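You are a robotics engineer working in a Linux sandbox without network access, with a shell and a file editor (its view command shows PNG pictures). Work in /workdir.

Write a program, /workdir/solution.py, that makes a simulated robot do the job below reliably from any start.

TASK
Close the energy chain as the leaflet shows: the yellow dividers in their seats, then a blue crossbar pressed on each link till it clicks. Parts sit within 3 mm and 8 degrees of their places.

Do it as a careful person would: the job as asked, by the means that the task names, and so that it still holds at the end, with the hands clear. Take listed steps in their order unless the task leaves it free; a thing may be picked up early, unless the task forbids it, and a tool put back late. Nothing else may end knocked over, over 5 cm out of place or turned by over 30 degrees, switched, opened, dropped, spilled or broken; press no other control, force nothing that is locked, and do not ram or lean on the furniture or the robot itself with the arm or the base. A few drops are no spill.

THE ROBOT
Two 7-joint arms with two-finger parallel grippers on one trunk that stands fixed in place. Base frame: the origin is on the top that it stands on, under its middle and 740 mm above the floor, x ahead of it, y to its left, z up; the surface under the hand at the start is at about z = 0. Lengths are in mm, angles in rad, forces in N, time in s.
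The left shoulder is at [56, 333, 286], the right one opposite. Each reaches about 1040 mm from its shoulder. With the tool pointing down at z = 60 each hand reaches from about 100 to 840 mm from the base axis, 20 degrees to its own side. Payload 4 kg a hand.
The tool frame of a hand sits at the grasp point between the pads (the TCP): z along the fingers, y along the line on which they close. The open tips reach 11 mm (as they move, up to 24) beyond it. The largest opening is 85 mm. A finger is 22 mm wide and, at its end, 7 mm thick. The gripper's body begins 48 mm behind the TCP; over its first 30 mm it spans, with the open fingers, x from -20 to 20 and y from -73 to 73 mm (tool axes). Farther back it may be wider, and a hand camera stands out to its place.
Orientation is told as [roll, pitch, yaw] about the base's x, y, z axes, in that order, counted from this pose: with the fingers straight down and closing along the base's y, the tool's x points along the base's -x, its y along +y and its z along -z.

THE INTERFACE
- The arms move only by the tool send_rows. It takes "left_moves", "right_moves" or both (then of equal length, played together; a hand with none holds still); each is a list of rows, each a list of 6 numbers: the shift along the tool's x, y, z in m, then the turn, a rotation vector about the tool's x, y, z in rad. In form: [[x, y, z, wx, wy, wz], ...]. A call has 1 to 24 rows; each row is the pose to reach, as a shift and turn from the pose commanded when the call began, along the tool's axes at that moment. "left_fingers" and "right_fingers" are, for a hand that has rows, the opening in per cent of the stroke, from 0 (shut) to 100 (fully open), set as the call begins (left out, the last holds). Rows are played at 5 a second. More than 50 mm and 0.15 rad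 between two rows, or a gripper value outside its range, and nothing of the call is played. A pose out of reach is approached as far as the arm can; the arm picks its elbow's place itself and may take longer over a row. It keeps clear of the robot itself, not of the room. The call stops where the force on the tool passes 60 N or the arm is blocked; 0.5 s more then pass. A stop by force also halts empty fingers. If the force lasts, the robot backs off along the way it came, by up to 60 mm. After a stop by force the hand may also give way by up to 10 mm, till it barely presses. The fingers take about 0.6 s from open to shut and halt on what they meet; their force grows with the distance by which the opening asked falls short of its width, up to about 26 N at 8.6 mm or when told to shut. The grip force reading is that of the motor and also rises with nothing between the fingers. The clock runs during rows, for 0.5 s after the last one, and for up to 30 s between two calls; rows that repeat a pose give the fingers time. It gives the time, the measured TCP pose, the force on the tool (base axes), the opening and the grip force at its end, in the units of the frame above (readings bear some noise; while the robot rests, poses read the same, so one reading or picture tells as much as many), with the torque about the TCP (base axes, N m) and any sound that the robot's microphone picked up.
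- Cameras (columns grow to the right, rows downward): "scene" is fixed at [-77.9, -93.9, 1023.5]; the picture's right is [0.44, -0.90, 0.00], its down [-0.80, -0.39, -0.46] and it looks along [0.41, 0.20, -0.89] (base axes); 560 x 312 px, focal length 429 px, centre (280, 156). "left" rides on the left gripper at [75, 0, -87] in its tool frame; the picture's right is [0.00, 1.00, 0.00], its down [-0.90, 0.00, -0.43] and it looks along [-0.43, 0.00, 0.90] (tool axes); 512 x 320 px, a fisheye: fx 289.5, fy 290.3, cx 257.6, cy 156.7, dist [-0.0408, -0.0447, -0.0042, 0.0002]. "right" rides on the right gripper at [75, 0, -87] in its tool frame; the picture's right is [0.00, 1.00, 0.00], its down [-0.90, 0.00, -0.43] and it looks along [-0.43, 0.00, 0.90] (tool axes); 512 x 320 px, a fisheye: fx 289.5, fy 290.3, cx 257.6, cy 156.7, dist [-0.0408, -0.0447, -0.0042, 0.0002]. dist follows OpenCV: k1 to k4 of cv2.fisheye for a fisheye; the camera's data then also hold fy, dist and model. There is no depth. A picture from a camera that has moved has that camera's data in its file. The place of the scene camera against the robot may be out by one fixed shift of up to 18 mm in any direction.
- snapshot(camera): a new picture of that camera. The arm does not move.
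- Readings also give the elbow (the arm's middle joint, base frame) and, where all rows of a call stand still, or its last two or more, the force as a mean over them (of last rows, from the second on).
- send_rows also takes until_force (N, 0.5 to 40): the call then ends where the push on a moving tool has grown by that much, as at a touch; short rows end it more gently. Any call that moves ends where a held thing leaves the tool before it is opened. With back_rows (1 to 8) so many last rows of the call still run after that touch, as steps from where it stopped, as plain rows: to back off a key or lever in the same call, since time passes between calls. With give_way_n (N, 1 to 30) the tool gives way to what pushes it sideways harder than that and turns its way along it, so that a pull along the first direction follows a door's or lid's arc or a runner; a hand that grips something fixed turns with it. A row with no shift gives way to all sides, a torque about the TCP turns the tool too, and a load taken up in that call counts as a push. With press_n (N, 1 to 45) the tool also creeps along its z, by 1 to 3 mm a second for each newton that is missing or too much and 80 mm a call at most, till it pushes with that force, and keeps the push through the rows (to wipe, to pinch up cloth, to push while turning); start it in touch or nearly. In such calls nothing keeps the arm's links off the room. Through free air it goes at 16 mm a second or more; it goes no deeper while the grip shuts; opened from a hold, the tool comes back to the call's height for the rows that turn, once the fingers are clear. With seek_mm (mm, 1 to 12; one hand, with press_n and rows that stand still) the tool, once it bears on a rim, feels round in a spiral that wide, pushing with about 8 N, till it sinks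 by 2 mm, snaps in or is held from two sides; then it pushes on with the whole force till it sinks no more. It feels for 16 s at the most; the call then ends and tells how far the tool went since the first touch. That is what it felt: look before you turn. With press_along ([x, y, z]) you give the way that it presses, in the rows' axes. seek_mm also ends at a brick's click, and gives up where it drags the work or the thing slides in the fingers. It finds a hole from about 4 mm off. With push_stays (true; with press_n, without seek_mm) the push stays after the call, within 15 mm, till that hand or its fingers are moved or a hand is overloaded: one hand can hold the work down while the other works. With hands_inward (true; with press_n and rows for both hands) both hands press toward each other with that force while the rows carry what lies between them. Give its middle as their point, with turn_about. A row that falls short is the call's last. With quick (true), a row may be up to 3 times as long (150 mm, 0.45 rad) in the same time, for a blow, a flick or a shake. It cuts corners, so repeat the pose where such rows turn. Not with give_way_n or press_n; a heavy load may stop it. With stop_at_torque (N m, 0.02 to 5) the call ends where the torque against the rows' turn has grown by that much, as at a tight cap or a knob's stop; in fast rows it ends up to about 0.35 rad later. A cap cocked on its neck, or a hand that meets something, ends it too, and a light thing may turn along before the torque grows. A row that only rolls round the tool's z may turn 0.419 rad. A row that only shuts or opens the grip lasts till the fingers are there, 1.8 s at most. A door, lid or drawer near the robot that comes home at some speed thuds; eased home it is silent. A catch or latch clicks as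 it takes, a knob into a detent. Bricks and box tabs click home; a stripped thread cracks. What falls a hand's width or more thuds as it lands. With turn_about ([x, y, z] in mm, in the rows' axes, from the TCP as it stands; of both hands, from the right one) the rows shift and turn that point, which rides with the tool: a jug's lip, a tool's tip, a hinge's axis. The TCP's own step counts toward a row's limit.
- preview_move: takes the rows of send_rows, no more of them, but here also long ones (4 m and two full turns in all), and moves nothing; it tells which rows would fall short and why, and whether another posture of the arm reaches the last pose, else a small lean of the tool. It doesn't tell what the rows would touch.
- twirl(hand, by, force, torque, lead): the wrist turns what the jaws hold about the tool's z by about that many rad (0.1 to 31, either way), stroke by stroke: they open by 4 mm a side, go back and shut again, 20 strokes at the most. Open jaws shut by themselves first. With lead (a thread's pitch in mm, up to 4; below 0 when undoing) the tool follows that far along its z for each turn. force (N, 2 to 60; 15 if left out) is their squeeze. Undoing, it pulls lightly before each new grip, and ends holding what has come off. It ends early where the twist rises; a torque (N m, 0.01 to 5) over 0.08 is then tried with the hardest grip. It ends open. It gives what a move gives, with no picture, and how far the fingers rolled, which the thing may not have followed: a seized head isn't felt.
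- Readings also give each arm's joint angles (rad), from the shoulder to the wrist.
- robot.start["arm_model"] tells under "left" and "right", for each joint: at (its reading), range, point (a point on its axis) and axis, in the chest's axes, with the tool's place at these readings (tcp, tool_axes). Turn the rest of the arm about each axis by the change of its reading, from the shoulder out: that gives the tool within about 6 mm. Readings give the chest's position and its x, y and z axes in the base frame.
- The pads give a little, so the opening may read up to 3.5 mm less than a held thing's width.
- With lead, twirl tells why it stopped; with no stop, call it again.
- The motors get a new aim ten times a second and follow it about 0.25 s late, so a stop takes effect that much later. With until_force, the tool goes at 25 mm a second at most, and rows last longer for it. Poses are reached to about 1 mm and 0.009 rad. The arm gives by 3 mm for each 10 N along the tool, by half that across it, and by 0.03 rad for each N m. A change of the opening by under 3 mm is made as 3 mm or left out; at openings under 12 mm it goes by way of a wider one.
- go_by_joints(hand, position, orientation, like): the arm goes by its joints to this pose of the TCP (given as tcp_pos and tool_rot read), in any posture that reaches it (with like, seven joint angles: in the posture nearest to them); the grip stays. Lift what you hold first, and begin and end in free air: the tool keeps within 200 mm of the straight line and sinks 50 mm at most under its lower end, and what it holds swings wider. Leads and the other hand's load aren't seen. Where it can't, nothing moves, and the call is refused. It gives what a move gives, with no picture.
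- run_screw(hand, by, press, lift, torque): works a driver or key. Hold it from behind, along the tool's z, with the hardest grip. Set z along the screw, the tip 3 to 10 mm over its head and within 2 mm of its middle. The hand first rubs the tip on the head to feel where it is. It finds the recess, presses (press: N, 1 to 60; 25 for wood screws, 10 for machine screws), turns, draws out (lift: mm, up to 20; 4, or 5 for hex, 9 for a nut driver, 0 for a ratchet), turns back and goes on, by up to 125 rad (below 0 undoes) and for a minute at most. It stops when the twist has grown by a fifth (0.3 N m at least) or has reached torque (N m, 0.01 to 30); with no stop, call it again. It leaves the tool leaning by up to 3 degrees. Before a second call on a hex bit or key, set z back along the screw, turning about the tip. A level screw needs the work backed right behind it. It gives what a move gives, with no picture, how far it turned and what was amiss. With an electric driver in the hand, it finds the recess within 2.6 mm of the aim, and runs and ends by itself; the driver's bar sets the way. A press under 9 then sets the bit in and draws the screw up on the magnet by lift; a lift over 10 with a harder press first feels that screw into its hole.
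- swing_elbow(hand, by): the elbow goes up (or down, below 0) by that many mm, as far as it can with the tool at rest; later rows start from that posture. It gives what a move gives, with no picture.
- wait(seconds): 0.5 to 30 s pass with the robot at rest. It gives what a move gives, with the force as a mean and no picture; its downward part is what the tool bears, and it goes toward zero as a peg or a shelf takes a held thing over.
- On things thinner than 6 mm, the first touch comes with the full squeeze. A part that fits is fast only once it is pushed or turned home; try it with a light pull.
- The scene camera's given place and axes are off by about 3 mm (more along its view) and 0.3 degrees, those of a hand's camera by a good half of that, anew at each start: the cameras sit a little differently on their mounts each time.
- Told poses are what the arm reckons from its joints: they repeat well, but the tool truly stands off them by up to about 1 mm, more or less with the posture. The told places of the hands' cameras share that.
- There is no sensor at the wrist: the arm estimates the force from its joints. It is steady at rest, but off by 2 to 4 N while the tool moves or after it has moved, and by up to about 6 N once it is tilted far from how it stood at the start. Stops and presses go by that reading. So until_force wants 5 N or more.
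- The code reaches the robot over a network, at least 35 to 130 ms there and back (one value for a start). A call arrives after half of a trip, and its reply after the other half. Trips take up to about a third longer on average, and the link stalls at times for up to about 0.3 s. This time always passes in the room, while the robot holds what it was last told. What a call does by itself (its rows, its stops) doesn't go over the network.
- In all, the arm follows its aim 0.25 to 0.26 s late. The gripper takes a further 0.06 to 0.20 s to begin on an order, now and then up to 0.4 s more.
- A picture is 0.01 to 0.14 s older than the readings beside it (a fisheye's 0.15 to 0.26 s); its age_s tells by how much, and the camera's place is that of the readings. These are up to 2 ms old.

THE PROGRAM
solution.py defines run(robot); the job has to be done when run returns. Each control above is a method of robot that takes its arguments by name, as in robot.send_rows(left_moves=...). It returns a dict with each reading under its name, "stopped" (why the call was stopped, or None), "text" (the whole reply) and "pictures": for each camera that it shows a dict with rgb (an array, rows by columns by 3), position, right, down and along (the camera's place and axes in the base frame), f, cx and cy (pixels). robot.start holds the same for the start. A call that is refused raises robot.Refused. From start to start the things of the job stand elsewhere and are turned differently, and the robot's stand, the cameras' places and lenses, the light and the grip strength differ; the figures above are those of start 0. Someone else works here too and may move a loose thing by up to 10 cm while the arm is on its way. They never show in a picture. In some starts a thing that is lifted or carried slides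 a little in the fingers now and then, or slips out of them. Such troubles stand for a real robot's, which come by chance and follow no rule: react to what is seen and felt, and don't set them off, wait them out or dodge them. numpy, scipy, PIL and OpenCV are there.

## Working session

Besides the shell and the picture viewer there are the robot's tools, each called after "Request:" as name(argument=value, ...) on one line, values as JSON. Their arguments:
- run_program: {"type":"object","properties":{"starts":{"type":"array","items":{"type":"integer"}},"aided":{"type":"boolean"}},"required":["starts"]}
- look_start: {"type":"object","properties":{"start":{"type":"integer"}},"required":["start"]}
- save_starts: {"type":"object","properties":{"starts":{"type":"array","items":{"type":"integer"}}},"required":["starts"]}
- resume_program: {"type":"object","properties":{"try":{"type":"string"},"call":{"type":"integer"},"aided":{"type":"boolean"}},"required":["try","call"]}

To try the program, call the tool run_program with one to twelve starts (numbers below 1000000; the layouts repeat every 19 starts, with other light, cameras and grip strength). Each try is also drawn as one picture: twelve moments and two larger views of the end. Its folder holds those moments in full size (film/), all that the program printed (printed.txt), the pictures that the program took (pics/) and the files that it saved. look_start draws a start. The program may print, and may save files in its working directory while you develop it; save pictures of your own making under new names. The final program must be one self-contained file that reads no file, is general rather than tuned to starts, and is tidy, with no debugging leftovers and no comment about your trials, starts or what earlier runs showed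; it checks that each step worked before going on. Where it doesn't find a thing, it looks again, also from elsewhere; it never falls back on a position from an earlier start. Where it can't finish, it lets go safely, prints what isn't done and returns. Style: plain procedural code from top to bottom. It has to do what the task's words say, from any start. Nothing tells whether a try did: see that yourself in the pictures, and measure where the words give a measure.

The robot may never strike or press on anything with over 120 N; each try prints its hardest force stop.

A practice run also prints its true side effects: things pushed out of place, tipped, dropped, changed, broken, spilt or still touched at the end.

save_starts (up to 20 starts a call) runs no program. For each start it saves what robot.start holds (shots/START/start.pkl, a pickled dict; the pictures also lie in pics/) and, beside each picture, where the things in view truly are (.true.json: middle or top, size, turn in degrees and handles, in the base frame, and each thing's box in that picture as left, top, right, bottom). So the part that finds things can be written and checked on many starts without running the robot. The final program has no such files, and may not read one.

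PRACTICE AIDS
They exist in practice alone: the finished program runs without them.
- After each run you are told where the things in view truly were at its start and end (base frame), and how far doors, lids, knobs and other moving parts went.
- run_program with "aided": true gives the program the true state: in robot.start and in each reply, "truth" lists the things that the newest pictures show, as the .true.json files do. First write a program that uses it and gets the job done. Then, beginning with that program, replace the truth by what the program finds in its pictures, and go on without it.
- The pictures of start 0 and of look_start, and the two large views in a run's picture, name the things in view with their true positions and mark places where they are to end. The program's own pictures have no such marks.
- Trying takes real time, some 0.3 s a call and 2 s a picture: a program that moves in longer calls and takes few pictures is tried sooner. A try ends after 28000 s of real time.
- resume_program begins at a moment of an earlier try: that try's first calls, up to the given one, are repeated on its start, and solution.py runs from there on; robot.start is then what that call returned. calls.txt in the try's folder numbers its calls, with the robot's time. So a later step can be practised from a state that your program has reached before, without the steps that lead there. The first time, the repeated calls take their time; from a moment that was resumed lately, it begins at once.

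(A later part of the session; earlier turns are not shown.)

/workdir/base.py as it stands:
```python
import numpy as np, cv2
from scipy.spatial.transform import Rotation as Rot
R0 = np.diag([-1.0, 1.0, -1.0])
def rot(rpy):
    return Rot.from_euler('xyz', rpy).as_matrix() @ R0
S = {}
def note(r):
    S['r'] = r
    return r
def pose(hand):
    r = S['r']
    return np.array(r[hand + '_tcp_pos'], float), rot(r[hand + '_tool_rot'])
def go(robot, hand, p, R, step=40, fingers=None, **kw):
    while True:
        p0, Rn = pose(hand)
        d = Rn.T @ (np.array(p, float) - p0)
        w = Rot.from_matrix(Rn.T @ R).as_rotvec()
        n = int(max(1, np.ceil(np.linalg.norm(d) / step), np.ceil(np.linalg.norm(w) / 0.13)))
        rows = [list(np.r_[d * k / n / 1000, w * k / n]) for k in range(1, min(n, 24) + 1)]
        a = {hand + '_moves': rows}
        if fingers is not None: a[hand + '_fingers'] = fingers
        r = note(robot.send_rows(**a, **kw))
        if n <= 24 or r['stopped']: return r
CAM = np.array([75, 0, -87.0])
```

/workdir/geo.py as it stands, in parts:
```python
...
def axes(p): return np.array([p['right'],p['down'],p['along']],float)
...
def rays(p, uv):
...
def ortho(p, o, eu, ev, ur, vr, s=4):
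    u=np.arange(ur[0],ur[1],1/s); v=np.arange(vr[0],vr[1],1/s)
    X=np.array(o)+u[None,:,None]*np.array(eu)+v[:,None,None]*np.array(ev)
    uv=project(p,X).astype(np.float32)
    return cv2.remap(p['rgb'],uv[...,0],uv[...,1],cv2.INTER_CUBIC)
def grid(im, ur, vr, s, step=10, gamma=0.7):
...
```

View /workdir/v/a.png

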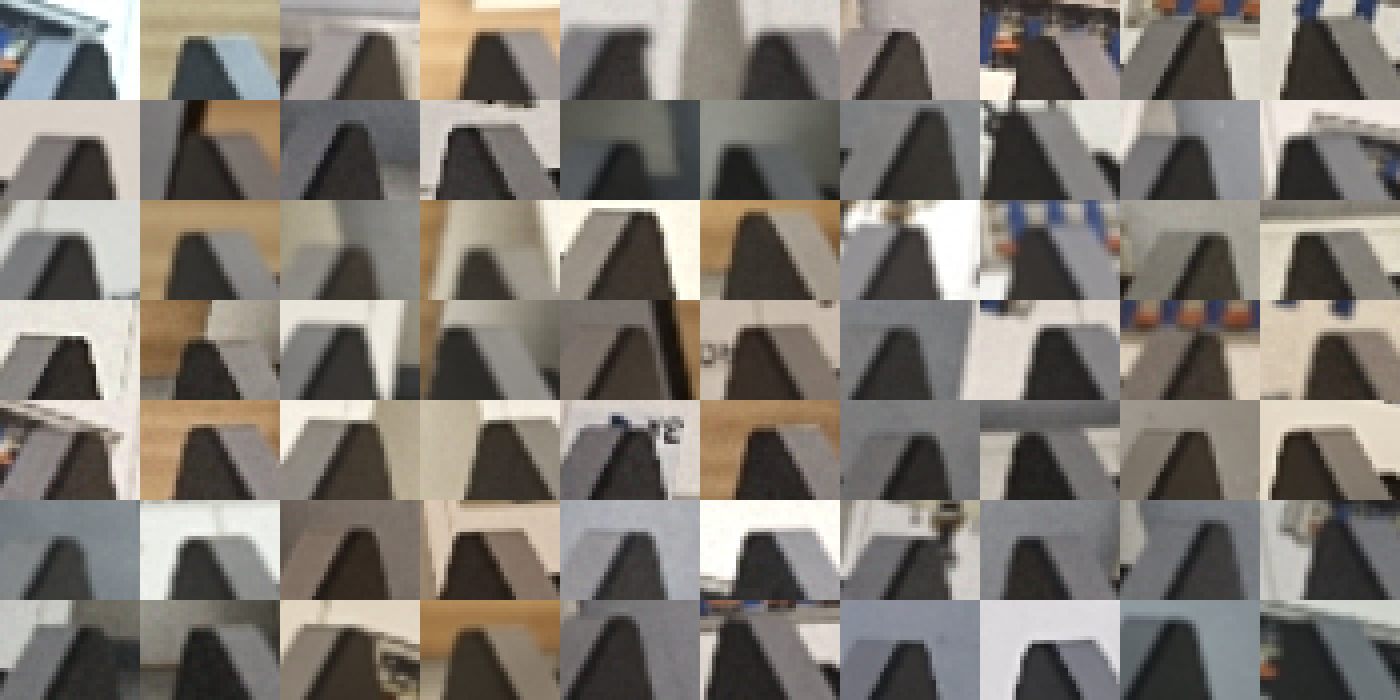

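```bash
cd /workdir; cat base.py > solution.py; cat >> solution.py <<'EOF'
def run(robot):
    import pickle, time
    note(robot.start)
    shots=[]
    def snap(h):
        r=robot.wait(seconds=0.5); note(r)
        r2 = robot.snapshot(camera=h)
        shots.append((r2['pictures'][h], {k:v for k,v in r.items() if k not in('pictures',)}))
    def prev(h,p,R,n=1):
        p0,Rn=pose(h)
        d = Rn.T @ (np.array(p, float) - p0); w = Rot.from_matrix(Rn.T @ R).as_rotvec()
        t=time.time()
        r=robot.preview_move(**{h+'_moves':[list(np.r_[d*k/n/1000,w*k/n]) for k in range(1,n+1)]})
        print('PREVIEW',h,p,round(time.time()-t,2),r)
    prev('left',[96,460,40],rot([0,0,0]),4)
    prev('left',[300,330,60],rot([0,0,0]))
    prev('right',[92,256,40],rot([0,0,0]),4)
    prev('right',[50,225,40],rot([0,0,0]),4)
    prev('right',[101,3,40],rot([0,0,0]),4)
    prev('right',[101,3,40],rot([0,0,-3.1]),4)
    go(robot,'left',[380,330,200],rot([0,0,0]))
    # right hand looks at the left hand along +y
    R=rot([0,-1.57+0.445,1.57])
    go(robot,'right',[380,-40,300],rot([0,0,1.57]))
    go(robot,'right',np.array([380,20,300])-R@CAM,R)
    snap('right')
    go(robot,'left',[380,330,200],rot([0,0,-1.57]))
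    snap('right')
    go(robot,'left',[380,330,200],rot([0,0,1.57]))
    snap('right')
    go(robot,'right',np.array([380,130,220])-R@CAM,R)
    for f in (100,45,25,0):
        note(robot.send_rows(left_moves=[[0]*6]*4,left_fingers=f))
        snap('right'); snap('left')
    go(robot,'right',[330,-100,300],rot([0,0,0]))
    for c,yaw,pitch in (([330,-100,300],-3.14,-0.3),([250,-100,200],-3.14,-0.3),([160,130,200],-2.2,-0.3),([230,130,200],-3.9,-0.3)):
        go(robot,'right',pose('right')[0],rot([0,0,-1.6])) if abs(S['r']['right_tool_rot'][2])<0.1 else None
        r=go(robot,'right',c,rot([0,pitch,yaw])); print(r['stopped'],r['right_tcp_pos'],r['right_tool_rot'])
        snap('right')
    go(robot,'right',[330,0,150],rot([0,0,-1.6]))
    p0,Rn=pose('right'); 
    print('steps')
    for d in ([0,0,0],[0,0,0],[.5,0,0],[.5,0,0],[.5,0,0],[-.5,0,0],[-.5,0,0],[-.5,0,0],[0,1,0],[0,-1,0],[0,0,20],[0,0,20],[0,0,-40],[30,0,0],[-30,0,0],[0,30,0],[0,-30,0]):
        r=note(robot.send_rows(right_moves=[list(np.r_[np.array(d)/1000,0,0,0])]*2))
        print(d,np.round(Rn.T@(pose('right')[0]-p0),1),r['right_tool_rot'],r['right_wrist_force'],r['t'])
    print(r['text'])
    pickle.dump(shots, open('shots.pkl','wb'))
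EOF
```

```text
(no output)
```

Request:
run_program(starts=[0])

```text
start 0: the program ran to its end; ended at 79 s after 70 calls; force stops 0; side effects: none; picture: runs/005_start0/film.png
truly, at the start (base frame, mm): chain divider middle [458.0, 351.0, 15.0], turned -22.0 degrees; chain divider middle [294.0, -155.0, 15.0], turned -103.0 degrees; chain divider middle [198.0, 303.0, 15.0], turned 158.0 degrees; chain divider middle [564.0, -154.0, 15.0], turned 70.0 degrees; chain divider middle [224.0, 376.0, 15.0], turned -116.0 degrees; chain divider middle [512.0, -143.0, 15.0], turned -134.0 degrees; crossbar middle [119.0, 212.0, 8.0], turned -68.0 degrees; crossbar middle [445.0, 204.0, 8.0], turned -78.0 degrees; crossbar middle [420.0, 32.0, 8.0], turned -159.0 degrees; crossbar middle [149.0, 58.0, 8.0], turned -90.0 degrees; crossbar middle [167.0, 117.0, 8.0], turned 60.0 degrees; crossbar middle [421.0, -104.0, 8.0], turned -17.0 degrees; cone dish middle [375.0, 526.0, 11.0], turned -90.0 degrees; energy chain leaflet middle [629.0, 105.0, 133.0], turned -90.0 degrees; cone dish middle [510.0, 526.0, 11.0], turned -90.0 degrees; tension spring middle [380.0, -255.0, 12.0], turned -90.0 degrees
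truly, at the end (base frame, mm): chain divider middle [458.0, 351.0, 15.0], turned -22.0 degrees; chain divider middle [294.0, -155.0, 15.0], turned -103.0 degrees; chain divider middle [198.0, 303.0, 15.0], turned 158.0 degrees; chain divider middle [564.0, -154.0, 15.0], turned 70.0 degrees; chain divider middle [224.0, 376.0, 15.0], turned -116.0 degrees; chain divider middle [512.0, -143.0, 15.0], turned -134.0 degrees; crossbar middle [119.0, 212.0, 8.0], turned -68.0 degrees; crossbar middle [445.0, 204.0, 8.0], turned -78.0 degrees; crossbar middle [420.0, 32.0, 8.0], turned -159.0 degrees; crossbar middle [149.0, 58.0, 8.0], turned -90.0 degrees; crossbar middle [167.0, 117.0, 8.0], turned 60.0 degrees; crossbar middle [421.0, -104.0, 8.0], turned -17.0 degrees; cone dish middle [375.0, 526.0, 11.0], turned -90.0 degrees; spacer bush middle [310.0, -255.0, 8.0], turned -90.0 degrees; tension spring middle [380.0, -255.0, 12.0], turned -90.0 degrees; spacer bush middle [255.0, -255.0, 8.0], turned -90.0 degrees
; no clear posture reaches the last pose from here; it does with the tool turned by [-0.262, 0.0, 0.0] rad about the base axes)", 'pictures': {}}
PREVIEW right [101, 3, 40] 0.23 {'stopped': None, 'text': 'every row is in reach', 'every row is in reach': '', 'pictures': {}}
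None [330.0, -100.3, 299.8] [0.002, -0.297, -3.14]
None [248.9, -100.2, 199.8] [-0.002, -0.304, 3.141]
None [158.6, 130.2, 198.9] [0.003, -0.305, -2.194]
None [230.8, 129.1, 200.2] [0.0, -0.299, 2.38]
steps
[0, 0, 0] [ 0.1 -0.  -0.1] [-0.002, 0.005, -1.602] [-0.6, 1.8, 1.2] 63.1
[0, 0, 0] [ 0.  -0.  -0.1] [-0.002, 0.005, -1.602] [-0.7, 1.8, 1.2] 64.1
[0.5, 0, 0] [ 0.1 -0.  -0.1] [-0.002, 0.005, -1.602] [-0.7, 1.7, 1.2] 65.0
[0.5, 0, 0] [ 0.6  0.5 -0.2] [-0.002, 0.005, -1.602] [0.0, 2.8, 0.3] 66.0
[0.5, 0, 0] [ 1.5  0.1 -0.3] [-0.002, 0.005, -1.602] [0.0, 2.3, -0.4] 67.0
[-0.5, 0, 0] [ 0.5  0.3 -0.2] [-0.002, 0.005, -1.602] [-0.4, 2.0, -0.1] 68.0
[-0.5, 0, 0] [ 0.6  0.3 -0.2] [-0.002, 0.005, -1.602] [-0.3, 2.1, -0.1] 68.9
[-0.5, 0, 0] [-0.6  0.  -0.2] [-0.002, 0.005, -1.602] [0.3, 1.4, 0.9] 69.9
[0, 1, 0] [-0.1  0.9 -0.1] [-0.002, 0.005, -1.602] [-0.8, 0.2, 0.3] 70.9
[0, -1, 0] [-0.8 -0.1 -0.3] [-0.002, 0.005, -1.602] [-0.9, 0.9, 0.5] 71.9
[0, 0, 20] [-0.2 -0.4 20.2] [-0.002, 0.005, -1.601] [0.3, 1.0, 3.0] 72.8
[0, 0, 20] [-0.3  0.1 39.9] [-0.002, 0.004, -1.602] [-1.4, 1.4, 1.5] 73.8
[0, 0, -40] [-0.6  0.4 -0.4] [0.0, 0.005, -1.601] [-1.3, 0.6, -0.9] 74.8
[30, 0, 0] [30.2  0.3 -0.1] [-0.002, 0.004, -1.602] [-1.4, 0.4, 1.1] 75.8
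[-30, 0, 0] [-0.2  0.4 -0. ] [0.0, 0.005, -1.601] [-0.9, 2.6, 0.1] 76.8
[0, 30, 0] [-0.8 30.7 -0.5] [-0.003, 0.005, -1.602] [-2.7, 1.9, 0.1] 77.7
[0, -30, 0] [-0.3 -0.1 -0.2] [0.0, 0.005, -1.601] [0.9, 2.0, 0.0] 78.7
t: 78.7
left_tcp_pos: [380.6, 329.9, 200.2]
left_tool_rot: [0.004, -0.001, 1.569]
left_wrist_force: [-0.9, 0.7, -0.3]
left_torque: [-0.06, -0.23, -0.01]
left_gripper_width: 0.0
left_grip_force: 18.6
left_joint angles: [-0.998, 0.71, -1.576, 2.025, 0.761, 1.241, 0.689]
left_elbow: [196.2, 562.9, 609.1]
right_tcp_pos: [329.5, 0.4, 149.7]
right_tool_rot: [0.0, 0.005, -1.601]
right_wrist_force: [0.9, 2.0, 0.0]
right_torque: [-0.33, -0.02, 0.2]
right_gripper_width: 85.3
right_grip_force: 0.0
right_joint angles: [0.176, 0.787, -1.18, 1.794, 0.806, 1.133, -0.089]
right_elbow: [351.1, -288.0, 587.0]
right joints allow a turn about the tool's z of: [4.712, -3.491]
chest position: [0.1, 0.1, 285.8]
chest axes: [[1.0, 0.0, 0.0], [0.0, 1.0, 0.0], [0.0, 0.0, 1.0]]
```

```bash
cd /workdir; D=$(ls -d runs/* | tail -1); head -c 5000 $D/printed.txt
```

```text
PREVIEW left [96, 460, 40] 0.41 {'stopped': None, 'text': 'left hand would fall short: row 3, 4 (row 3: joint 4 at its end (1 is at the shoulder); short by 45.0 mm and 0.0 rad; no clear posture reaches the last pose from here; it does with the tool turned by [-0.524, 0.0, 0.0] rad about the base axes)', 'left hand would fall short': 'row 3, 4 (row 3: joint 4 at its end (1 is at the shoulder); short by 45.0 mm and 0.0 rad; no clear posture reaches the last pose from here; it does with the tool turned by [-0.524, 0.0, 0.0] rad about the base axes)', 'pictures': {}}
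PREVIEW left [300, 330, 60] 0.17 {'stopped': None, 'text': 'every row is in reach', 'every row is in reach': '', 'pictures': {}}
PREVIEW right [92, 256, 40] 0.69 {'stopped': None, 'text': 'right hand would fall short: row 4 (row 4: the arm would meet the other arm; short by 49.0 mm and 0.0 rad; no clear posture reaches the last pose from here)', 'right hand would fall short': 'row 4 (row 4: the arm would meet the other arm; short by 49.0 mm and 0.0 rad; no clear posture reaches the last pose from here)', 'pictures': {}}
PREVIEW right [50, 225, 40] 0.92 {'stopped': None, 'text': "right hand would fall short: row 4 (row 4: the arm would meet the robot's body; short by 41.0 mm and 0.0 rad; no clear posture reaches the last pose from here; it does with the tool turned by [0.524, 0.0, 0.0] rad about the base axes)", 'right hand would fall short': "row 4 (row 4: the arm would meet the robot's body; short by 41.0 mm and 0.0 rad; no clear posture reaches the last pose from here; it does with the tool turned by [0.524, 0.0, 0.0] rad about the base axes)", 'pictures': {}}
PREVIEW right [101, 3, 40] 0.51 {'stopped': None, 'text': "right hand would fall short: row 4 (row 4: the arm would meet the robot's body; short by 4.0 mm and 0.0 rad; no clear posture reaches the last pose from here; it does with the tool turned by [-0.262, 0.0, 0.0] rad about the base axes)", 'right hand would fall short': "row 4 (row 4: the arm would meet the robot's body; short by 4.0 mm and 0.0 rad; no clear posture reaches the last pose from here; it does with the tool turned by [-0.262, 0.0, 0.0] rad about the base axes)", 'pictures': {}}
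PREVIEW right [101, 3, 40] 0.23 {'stopped': None, 'text': 'every row is in reach', 'every row is in reach': '', 'pictures': {}}
None [330.0, -100.3, 299.8] [0.002, -0.297, -3.14]
None [248.9, -100.2, 199.8] [-0.002, -0.304, 3.141]
None [158.6, 130.2, 198.9] [0.003, -0.305, -2.194]
None [230.8, 129.1, 200.2] [0.0, -0.299, 2.38]
steps
[0, 0, 0] [ 0.1 -0.  -0.1] [-0.002, 0.005, -1.602] [-0.6, 1.8, 1.2] 63.1
[0, 0, 0] [ 0.  -0.  -0.1] [-0.002, 0.005, -1.602] [-0.7, 1.8, 1.2] 64.1
[0.5, 0, 0] [ 0.1 -0.  -0.1] [-0.002, 0.005, -1.602] [-0.7, 1.7, 1.2] 65.0
[0.5, 0, 0] [ 0.6  0.5 -0.2] [-0.002, 0.005, -1.602] [0.0, 2.8, 0.3] 66.0
[0.5, 0, 0] [ 1.5  0.1 -0.3] [-0.002, 0.005, -1.602] [0.0, 2.3, -0.4] 67.0
[-0.5, 0, 0] [ 0.5  0.3 -0.2] [-0.002, 0.005, -1.602] [-0.4, 2.0, -0.1] 68.0
[-0.5, 0, 0] [ 0.6  0.3 -0.2] [-0.002, 0.005, -1.602] [-0.3, 2.1, -0.1] 68.9
[-0.5, 0, 0] [-0.6  0.  -0.2] [-0.002, 0.005, -1.602] [0.3, 1.4, 0.9] 69.9
[0, 1, 0] [-0.1  0.9 -0.1] [-0.002, 0.005, -1.602] [-0.8, 0.2, 0.3] 70.9
[0, -1, 0] [-0.8 -0.1 -0.3] [-0.002, 0.005, -1.602] [-0.9, 0.9, 0.5] 71.9
[0, 0, 20] [-0.2 -0.4 20.2] [-0.002, 0.005, -1.601] [0.3, 1.0, 3.0] 72.8
[0, 0, 20] [-0.3  0.1 39.9] [-0.002, 0.004, -1.602] [-1.4, 1.4, 1.5] 73.8
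[0, 0, -40] [-0.6  0.4 -0.4] [0.0, 0.005, -1.601] [-1.3, 0.6, -0.9] 74.8
[30, 0, 0] [30.2  0.3 -0.1] [-0.002, 0.004, -1.602] [-1.4, 0.4, 1.1] 75.8
[-30, 0, 0] [-0.2  0.4 -0. ] [0.0, 0.005, -1.601] [-0.9, 2.6, 0.1] 76.8
[0, 30, 0] [-0.8 30.7 -0.5] [-0.003, 0.005, -1.602] [-2.7, 1.9, 0.1] 77.7
[0, -30, 0] [-0.3 -0.1 -0.2] [0.0, 0.005, -1.601] [0.9, 2.0, 0.0] 78.7
t: 78.7
left_tcp_pos: [380.6, 329.9, 200.2]
left_tool_rot: [0.004, -0.001, 1.569]
left_wrist_force: [-0.9, 0.7, -0.3]
left_torque: [-0.06, -0.23, -0.01]
left_gripper_width: 0.0
left_grip_force: 18.6
left_joint angles: [-0.998, 0.71, -1.576, 2.025, 0.761, 1.241, 0.689]
left_elbow: [196.2, 562.9, 609.1]
right_tcp_pos: [329.5, 0.4, 149.7]
right_tool_rot: [0.0, 0.005, -1.601]
right_wrist_force: [0.9, 2.0, 0.0]
right_torque: [-0.33, -0.02, 0.2]
right_gripper_width: 85.3
right_grip_force: 0.0
right_joint angles: [0.176, 0.787, -1.18, 1.794, 0.806, 1.133, -0.089]
right_elbow: [351.1, -288.0, 587.0]
right joints allow a turn about the tool's z of: [4.712, -3.491]
chest position: [0.1, 0.1, 285.8]
chest axes: [[1.0, 0.0, 0.0], [0.0, 1.0, 0.0], [0.0, 0.0, 1.0]]
```

```bash
cd /workdir; python3 -c "
from geo import *
from base import rot
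sh=pickle.load(open('runs/005_start0/shots.pkl','rb'))
print([ (s[1]['left_gripper_width']) for s in sh])
out=[]
for k,yaw in ((0,0),(2,1.57)):
    p,r=sh[k]; o=np.array(r['left_tcp_pos']); ur,vr=(-130,130),(-260,40)
    out.append(grid(ortho(p,o,[1,0,0],[0,0,-1],ur,vr,2),ur,vr,2,20,0.6))
p,r=sh[1]; o=np.array(r['left_tcp_pos']);out.append(grid(ortho(p,o,[1,0,0],[0,0,-1],ur,vr,2),ur,vr,2,20,0.6))
A=np.hstack(out);out=[]
for k in (5,7,9):
    p,r=sh[k]; o=np.array(r['left_tcp_pos']); ur,vr=(-65,65),(-90,35)
    out.append(grid(ortho(p,o,[1,0,0],[0,0,-1],ur,vr,4),ur,vr,4,10,0.5))
Image.fromarray(np.vstack([A,np.hstack(out)])).save('v/a.png')
Image.fromarray(np.vstack([np.hstack([sh[k][0]['rgb'] for k in ks]) for ks in ((11,12,13),(14,6,10))])).save('v/b.png')
"
```

```text
[85.3, 85.3, 85.3, 85.3, 85.3, 38.3, 38.3, 21.3, 21.3, 0.0, 0.0, 0.0, 0.0, 0.0, 0.0]
```

View /workdir/v/a.png

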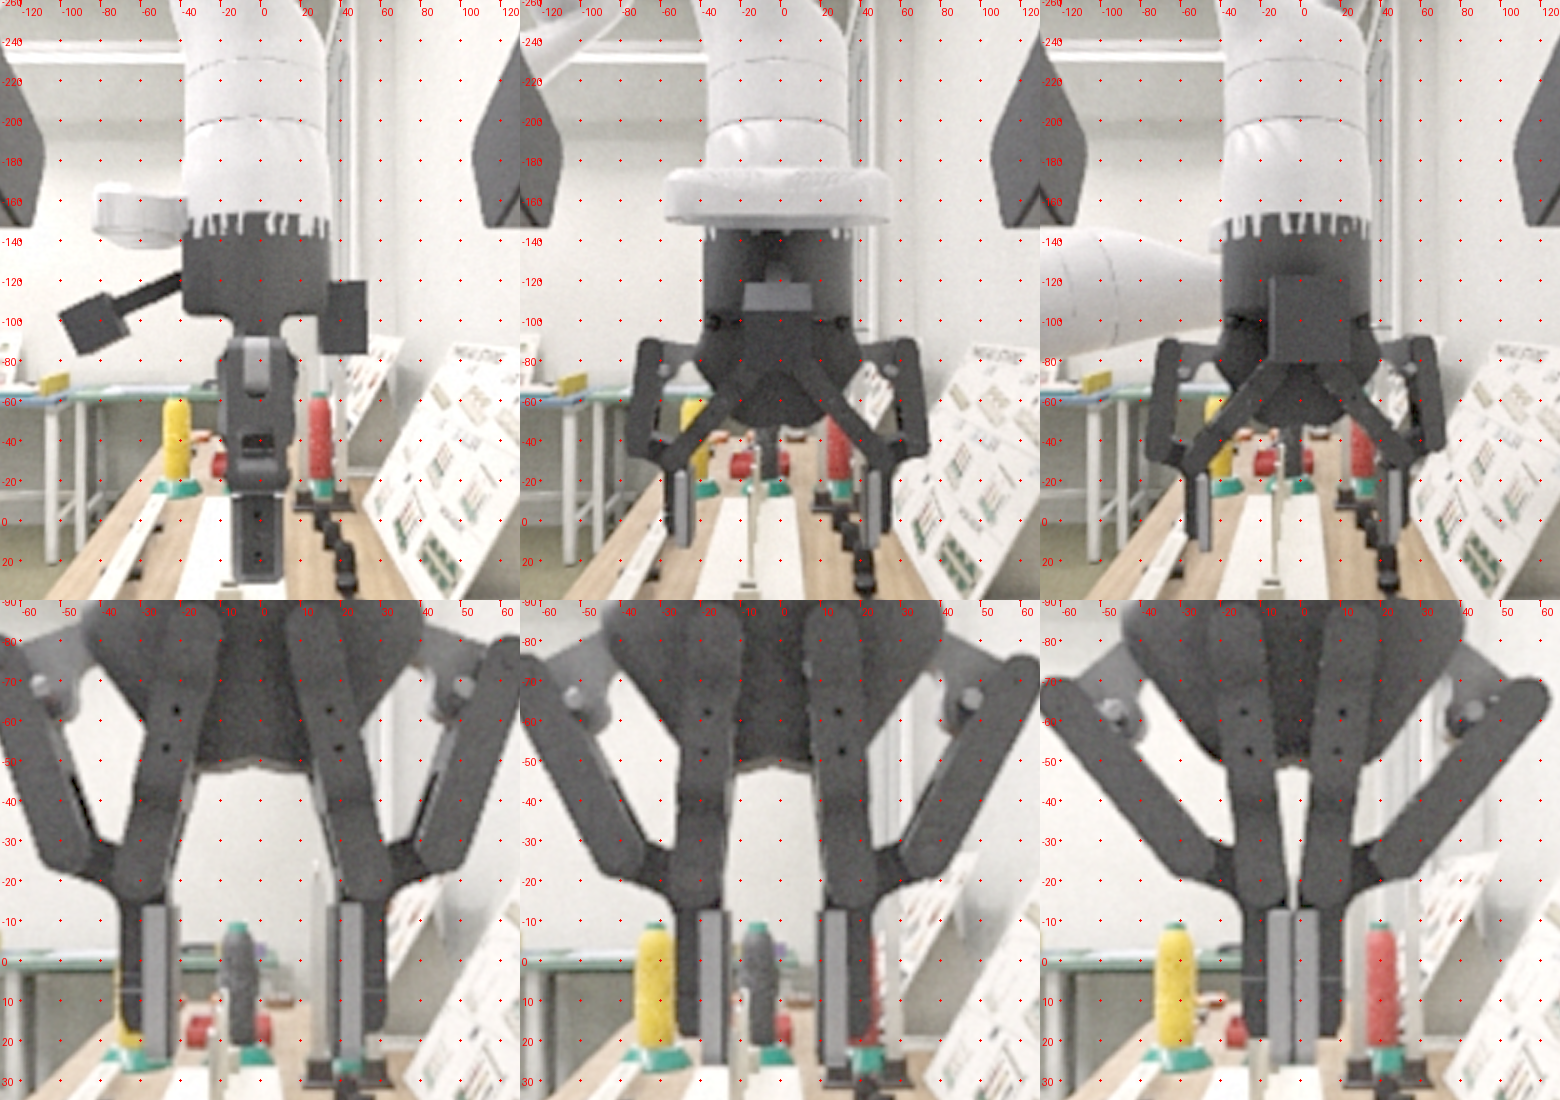

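View /workdir/v/b.png

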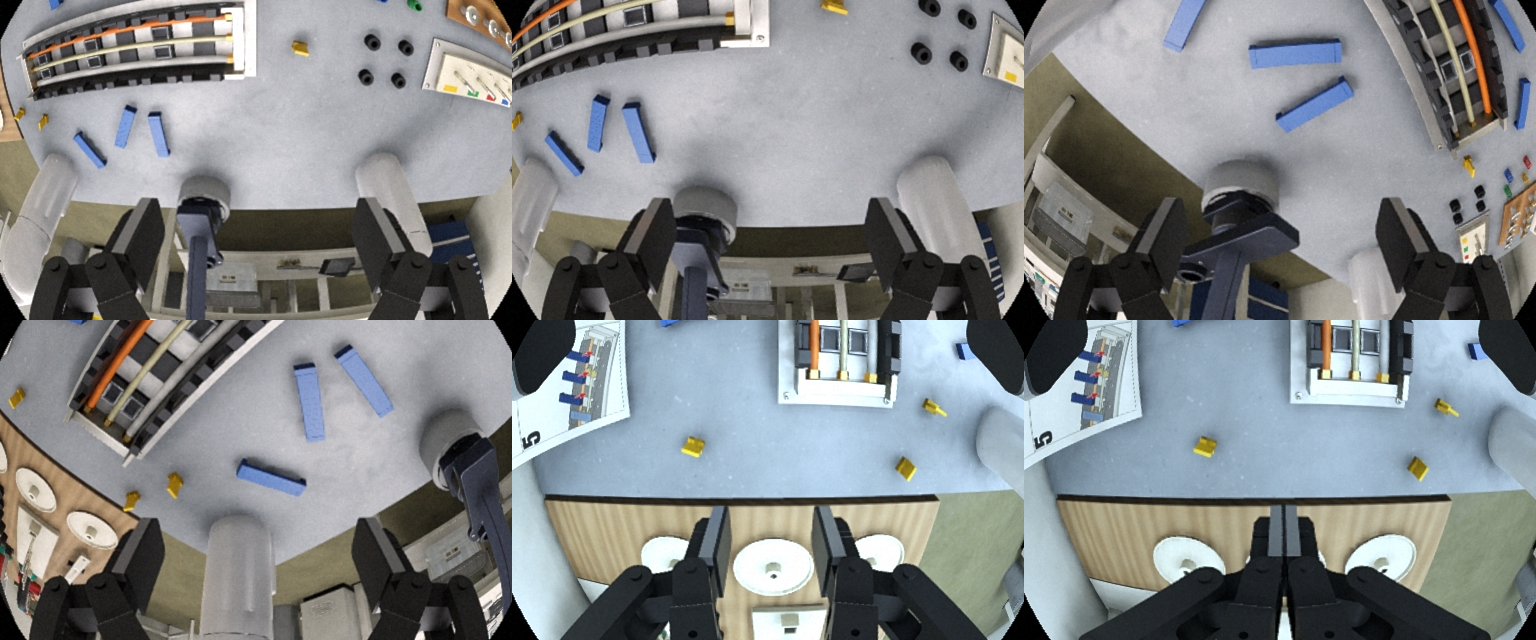

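```bash
cd /workdir; cat > lay.py <<'EOF'
from geo import *
import json
def truth(i):
    th={}
    for c in ['scene','left','right']:
        for t in json.load(open(f'shots/{i}/pics/000_{c}.true.json'))['things']:
            th[(t['name'],tuple(t['centre']))]=t
    return list(th.values())
if __name__=='__main__':
  out=[]
  for i in range(19):
    p=pickle.load(open(f'shots/{i}/start.pkl','rb'))['pictures']['scene']
    s=0.33
    im=ortho(p,[0,0,5],[0,-1,0],[-1,0,0],(-800,400),(-750,60),s)
    I=Image.fromarray(im);d=ImageDraw.Draw(I)
    f=lambda x,y:((800-y)*s,(750-x)*s)
    for y in (330,-330):
        for r in (46,235,730):
            a=f(60+r,y+r);b=f(60-r,y-r);d.ellipse([a,b],outline=(255,0,0) if y>0 else (0,160,0))
    d.text((2,2),str(i),fill=(255,0,255))
    out.append(np.array(I))
  out.append(out[0]*0)
  Image.fromarray(np.vstack([np.hstack(out[k*4:k*4+4]) for k in range(5)])).save('v/a.png')
EOF
python3 lay.py
```

```text
(no output)
```

View /workdir/v/a.png

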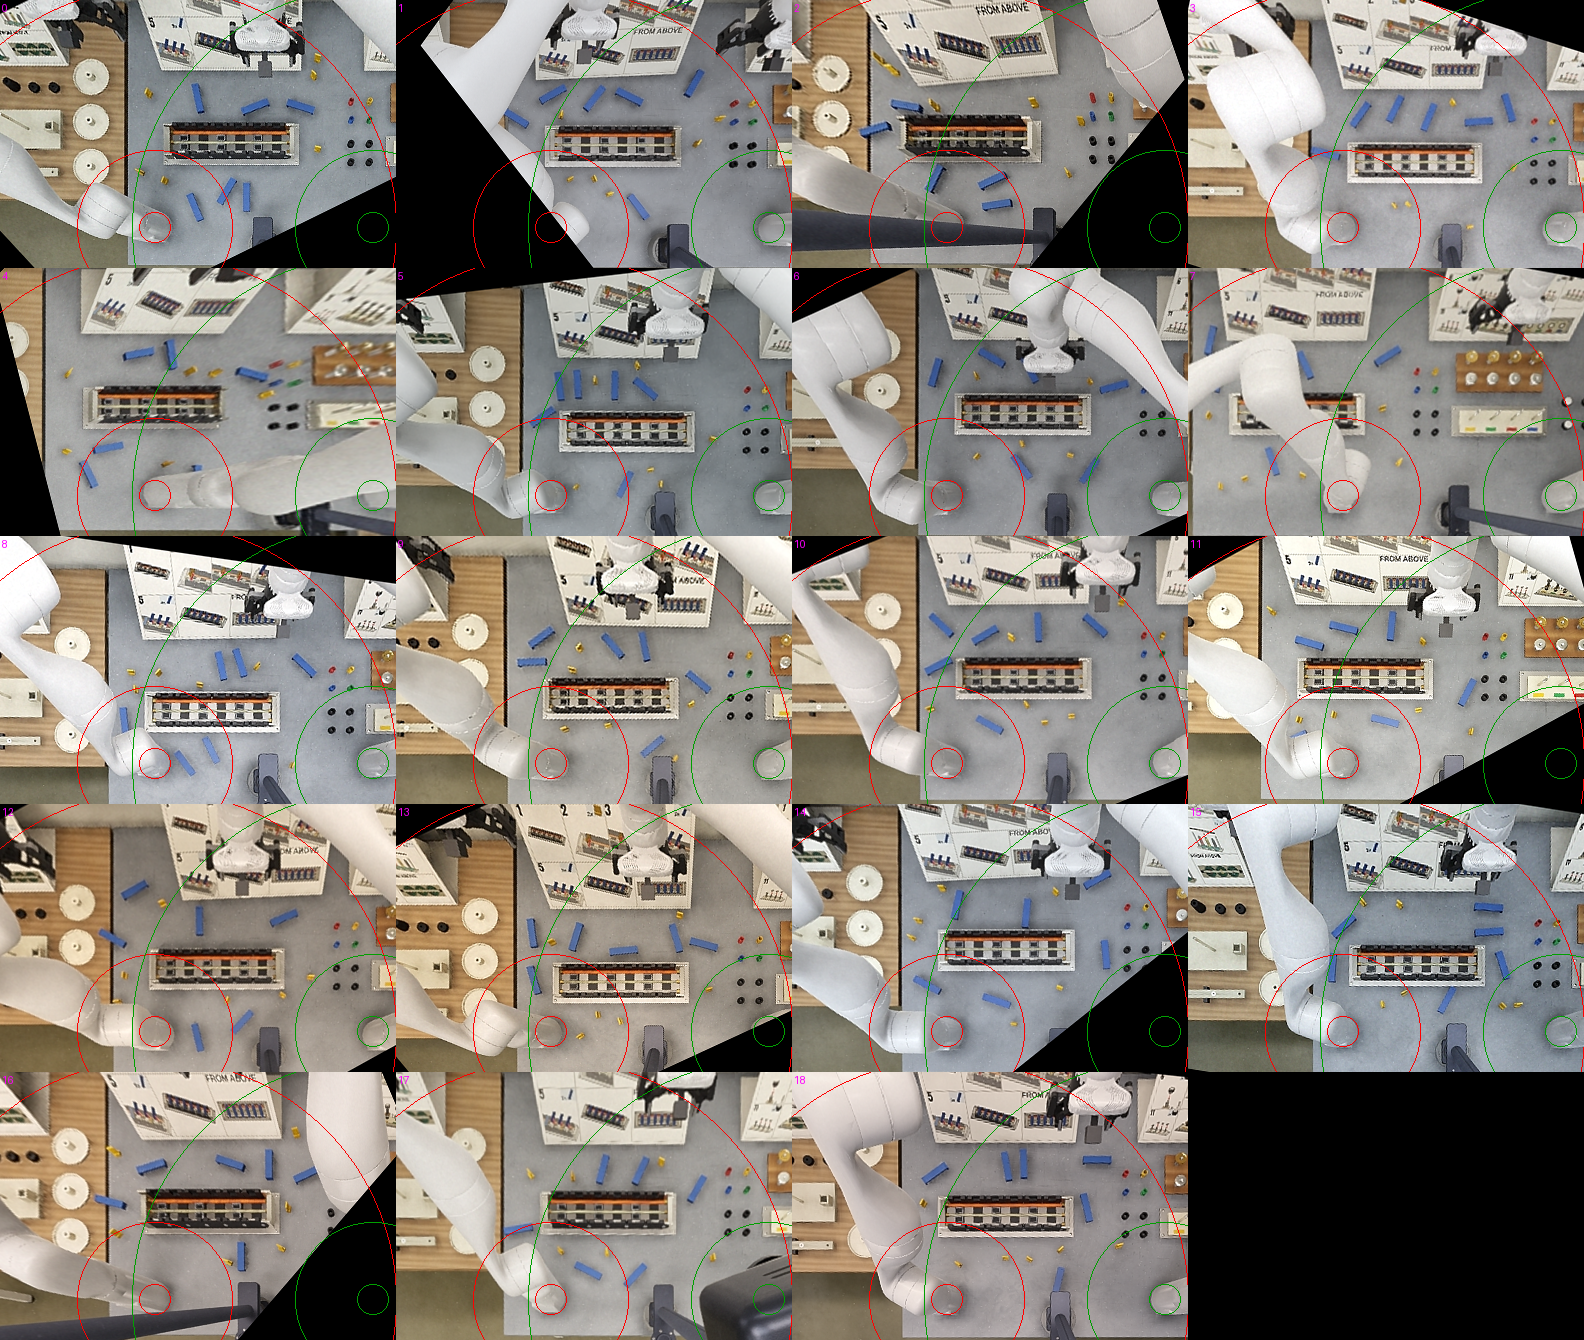

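```bash
cd /workdir; cat > partfit.py <<'EOF'
from geo import *
from base import rot
from scipy.spatial.transform import Rotation as Rot
from scipy.optimize import least_squares
raw=pickle.load(open('runs/004_start0/shots.pkl','rb'))
m,_,he=pickle.load(open('calib.pkl','rb'))
def fix(k):
    p,tp,tr=raw[k];R=rot(tr);q=dict(p);q['right'],q['down'],q['along']=axes(p)@Rot.from_rotvec(R@he[3:]/1000).as_matrix().T
    q['position']=p['position']+R@he[:3];return q
def contour(p,kind):
    I=p['rgb'].astype(np.float32);g=np.median(I.reshape(-1,3),0);I=I/g
    c=(I[...,0]+I[...,1])/2-I[...,2]
    if kind=='bar':c=-c
    c=cv2.GaussianBlur(c,(0,0),.6)
    ratio=c/np.maximum(cv2.dilate(c,np.ones((5,5))),0.25)
    up=cv2.resize(ratio,None,fx=4,fy=4,interpolation=cv2.INTER_CUBIC)>0.5
    cs=cv2.findContours(up.astype(np.uint8),cv2.RETR_EXTERNAL,cv2.CHAIN_APPROX_NONE)[0]
    cs=[c[:,0] for c in cs if len(c)>200]
    c=min(cs,key=lambda c:np.linalg.norm(c.mean(0)/4-[257,157]))
    return (c[::3]+0.5)/4-0.5
S=np.array([[a,b,c] for a in(0,1) for b in(0,1) for c in(0,1)])
def sd(boxes,C,D):
    out=[]
    for lo,hi in boxes:
        V=np.where(S,hi,lo)-C;a=V.mean(0);a/=np.linalg.norm(a);e1=np.cross(a,[.3,.5,.8]);e1/=np.linalg.norm(e1);e2=np.cross(a,e1)
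        P=np.c_[V@e1,V@e2]/(V@a)[:,None];h=cv2.convexHull((P*1000).astype(np.float32),returnPoints=False)[:,0]
        A=V[h];N=np.cross(A,np.roll(A,-1,0));N/=np.linalg.norm(N,axis=1,keepdims=True);N*=-np.sign(N@a)[:,None]
        out.append((D@N.T).max(1))
    return np.min(out,0)*290
for kind,ks,x0 in(('div',[21,22,23,24],[294,-155,0,-103,9,6,7,2,29,0]),('bar',[25,26,27,28],[421,-104,0,-17,10,42,15,5,6,0])):
    ps=[fix(k) for k in ks];Ds=[rays(p,contour(p,kind)) for p in ps]
    def res(x):
        R=Rot.from_euler('z',x[3],degrees=True).as_matrix();o=[]
        if kind=='div':bx=[([-x[4],-x[5],0],[x[4],x[5],x[6]]),([-x[4],-x[7],0],[x[4],x[7],x[8]])]
        else:bx=[([-x[4],-x[5],x[6]-x[7]],[x[4],x[5],x[6]]),([-x[4],-x[5],0],[x[4],x[8]-x[5],x[6]]),([-x[4],x[5]-x[8],0],[x[4],x[5],x[6]])]
        for k,(p,D) in enumerate(zip(ps,Ds)):o.append(sd(bx,R.T@(p['position']+x[10+3*k:13+3*k]-x[:3]),D@R)-x[9])
        return np.r_[np.concatenate(o),x[10:]/0.15]
    r=least_squares(res,np.r_[x0,np.zeros(12)],loss='soft_l1',f_scale=.3)
    print(kind,np.round(r.x,2),np.std(r.fun))
EOF
python3 partfit.py; python3 -c "
from geo import *
sh=pickle.load(open('runs/005_start0/shots.pkl','rb'))
o=[]
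for k in (13,14):
    ur,vr=(-110,110),(-260,20); o.append(grid(ortho(sh[k][0],[0,0,0],[1,0,0],[0,0,-1],ur,vr,1.8),ur,vr,1.8,20,0.55))
for k in (11,12):
    ur,vr=(-110,110),(-260,20); o.append(grid(ortho(sh[k][0],[0,0,0],[0,1,0],[0,0,-1],ur,vr,1.8),ur,vr,1.8,20,0.55))
Image.fromarray(np.hstack(o)).save('v/a.png')
import json
# leaflet corners from three views
P='runs/003_start0/pics/'
def L(n):
    p=json.load(open(P+n+'_right.json'));p['position']=np.array(p['position']);return p
def tri(obs):
    A=np.zeros((3,3));b=np.zeros(3)
    for n,uv in obs:
        p=L(n);d=rays(p,uv);M=np.eye(3)-np.outer(d,d);A+=M;b+=M@p['position']
    return np.round(np.linalg.solve(A,b))
print('bottom right',tri([('000',(212,185)),('017',(150,32)),('012',(41,56))]))
print('bottom left',tri([('000',(444,180)),('008',(366,25)),('012',(474,55))]))
print('top right',tri([('003',(87,245)),('015',(135,268)),('010',(37,243))]))
"
```

```text
div [ 2.9288e+02 -1.5477e+02 -7.0000e-02 -1.0244e+02  9.0500e+00  6.3000e+00
  8.5400e+00  2.0900e+00  2.8360e+01 -7.8000e-01  1.0000e-01 -1.6000e-01
  3.5000e-01  4.0000e-02  6.0000e-02  4.0000e-02 -6.0000e-02  1.4000e-01
 -4.0000e-02 -5.0000e-02 -5.0000e-02 -1.0100e+00] 0.3871987277765085
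bar [ 4.1962e+02 -1.0270e+02  1.1700e+00 -1.7050e+01  1.0050e+01  4.2010e+01
  1.3030e+01  5.3100e+00  5.0800e+00 -2.9000e-01  0.0000e+00 -1.0000e-02
 -4.8000e-01 -0.0000e+00 -6.1000e-01  4.0000e-01  1.6000e-01  2.0000e-02
 -2.0000e-02 -6.2000e-01  8.0000e-02  2.0000e-02] 0.4072096784278261
bottom right [ 528. -102.   12.]
bottom left [527. 314.   6.]
top right [ 687. -115.  255.]
```

View /workdir/v/a.png

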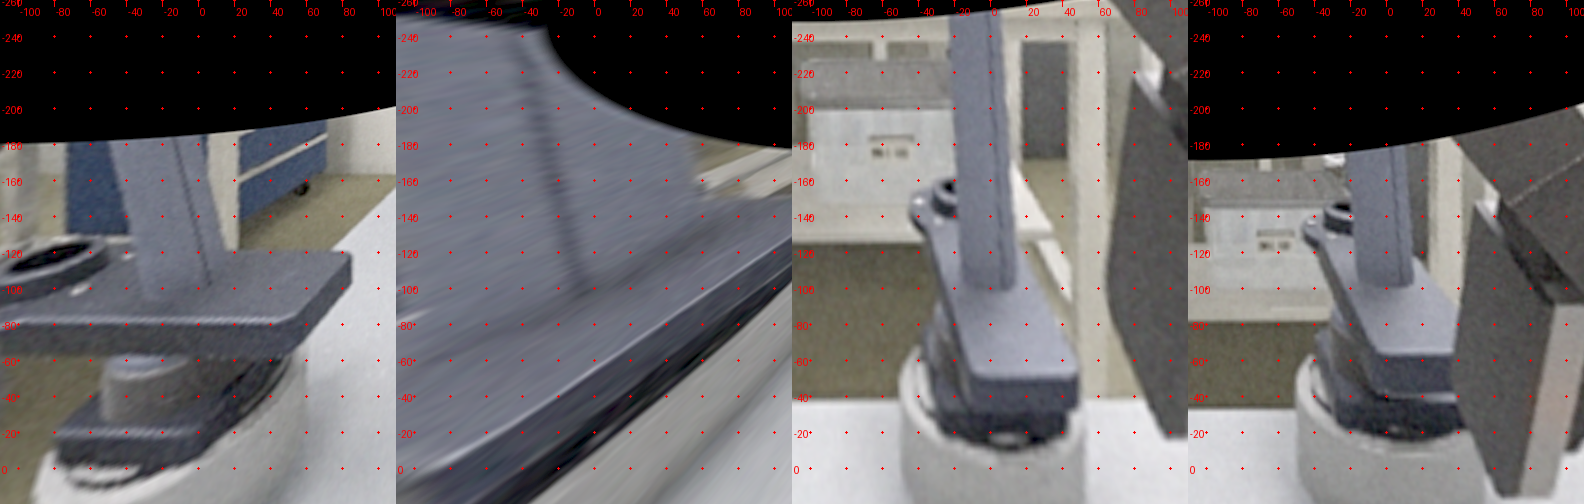

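```bash
cd /workdir; cat > col.py <<'EOF'
from geo import *
import json
def balance(rgb):
    I=rgb.astype(np.float32)+4
    s=I[::4,::4].reshape(-1,3); s=s[(s.min(1)>60)&(s.max(1)<250)]
    l=np.log(s[:,[0,2]]/s[:,[1]]); mid=np.zeros(2)
    for w in (0.25,0.15,0.1):
        mid=np.median(l[np.abs(l-mid).max(1)<w],0)
    return I/np.exp([mid[0],0,mid[1]]).astype(np.float32),mid
if __name__=='__main__':
  st={}
  for i in range(19):
    s=pickle.load(open(f'shots/{i}/start.pkl','rb'))
    for c in ('left','right','scene'):
        I,mid=balance(s['pictures'][c]['rgb']); H=cv2.cvtColor(I/300,cv2.COLOR_RGB2HSV)
        st.setdefault('wb'+c,[]).append(np.r_[mid,0])
        for t in json.load(open(f'shots/{i}/pics/000_{c}.true.json'))['things']:
            if t['name'] not in('chain divider','crossbar'):continue
            l,tp,r,b=t['box'];h=H[max(tp,0):b,max(l,0):r].reshape(-1,3)
            h=h[(h[:,0]<90)&(h[:,0]>15)] if t['name'][1]=='h' else h[(h[:,0]>180)&(h[:,0]<260)]
            h=h[h[:,1]>0.25]
            if len(h)<20:continue
            h=h[h[:,1]>=np.percentile(h[:,1],50)]
            st.setdefault(t['name']+(' scene' if c=='scene' else ''),[]).append(np.median(h,0))
        if c!='scene':
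            h=H.reshape(-1,3);o=h[(h[:,0]>5)&(h[:,0]<33)&(h[:,1]>0.62)&(h[:,2]>.5)]
            if len(o)>150: st.setdefault('orange',[]).append(np.median(o,0))
            o=h[(h[:,0]>15)&(h[:,0]<50)&(h[:,1]>0.25)&(h[:,1]<0.6)]
            if len(o)>8000: st.setdefault('wood',[]).append(np.r_[np.median(o,0)[0],np.percentile(o[:,1],95),np.median(o,0)[2]])
  np.set_printoptions(suppress=True)
  for k,v in st.items():print(k,len(v),np.round(np.percentile(v,[0,5,50,95,100],axis=0).T,2).tolist())
EOF
python3 col.py
```

```text
Traceback (most recent call last):
  File "/workdir/col.py", line 19, in <module>
    l,tp,r,b=t['box'];h=H[max(tp,0):b,max(l,0):r].reshape(-1,3)
             ~^^^^^^^
KeyError: 'box'
```

```bash
cd /workdir; sed -i "s/if t\['name'\] not in('chain divider','crossbar'):continue/if t['name'] not in('chain divider','crossbar') or 'box' not in t:continue/" col.py; python3 col.py; python3 -c "
import json,glob
ks=set()
for f in glob.glob('shots/*/pics/*.true.json'):
    for t in json.load(open(f))['things']:
        if 'box' not in t: print(f,t); raise SystemExit
"
```

```text
wbleft 19 [[-0.14, -0.03, 0.02, 0.07, 0.1], [-0.11, -0.1, -0.04, 0.01, 0.11], [0.0, 0.0, 0.0, 0.0, 0.0]]
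chain divider 189 [[19.9, 22.23, 42.82, 47.17, 48.56], [0.34, 0.45, 0.7, 0.85, 0.87], [0.04, 0.38, 0.54, 0.77, 0.82]]
crossbar 213 [[214.34, 218.09, 220.42, 225.12, 229.49], [0.27, 0.41, 0.54, 0.63, 0.67], [0.02, 0.31, 0.61, 0.75, 0.85]]
orange 29 [[22.64, 23.39, 24.92, 28.03, 29.37], [0.66, 0.67, 0.69, 0.71, 0.72], [0.57, 0.58, 0.65, 0.79, 0.84]]
wood 34 [[30.69, 31.91, 33.02, 34.87, 36.73], [0.39, 0.4, 0.47, 0.59, 0.59], [0.46, 0.47, 0.55, 0.64, 0.72]]
wbright 19 [[-0.05, -0.02, 0.02, 0.07, 0.08], [-0.08, -0.08, -0.01, 0.03, 0.06], [0.0, 0.0, 0.0, 0.0, 0.0]]
wbscene 19 [[-0.05, -0.02, 0.01, 0.07, 0.07], [-0.09, -0.08, -0.01, 0.03, 0.05], [0.0, 0.0, 0.0, 0.0, 0.0]]
chain divider scene 79 [[38.41, 41.62, 44.19, 46.86, 47.79], [0.53, 0.56, 0.65, 0.83, 0.86], [0.38, 0.42, 0.56, 0.68, 0.7]]
crossbar scene 111 [[218.67, 219.26, 220.37, 221.88, 223.49], [0.37, 0.44, 0.54, 0.6, 0.62], [0.44, 0.5, 0.58, 0.65, 0.72]]
shots/3/pics/000_scene.true.json {'name': 'chain divider', 'centre': [133.0, 124.0, 15.0], 'size': [18.0, 12.0, 29.0], 'yaw': 47.0, 'tilt': 0, 'foot_top_z': [0.0, 30.0]}
```

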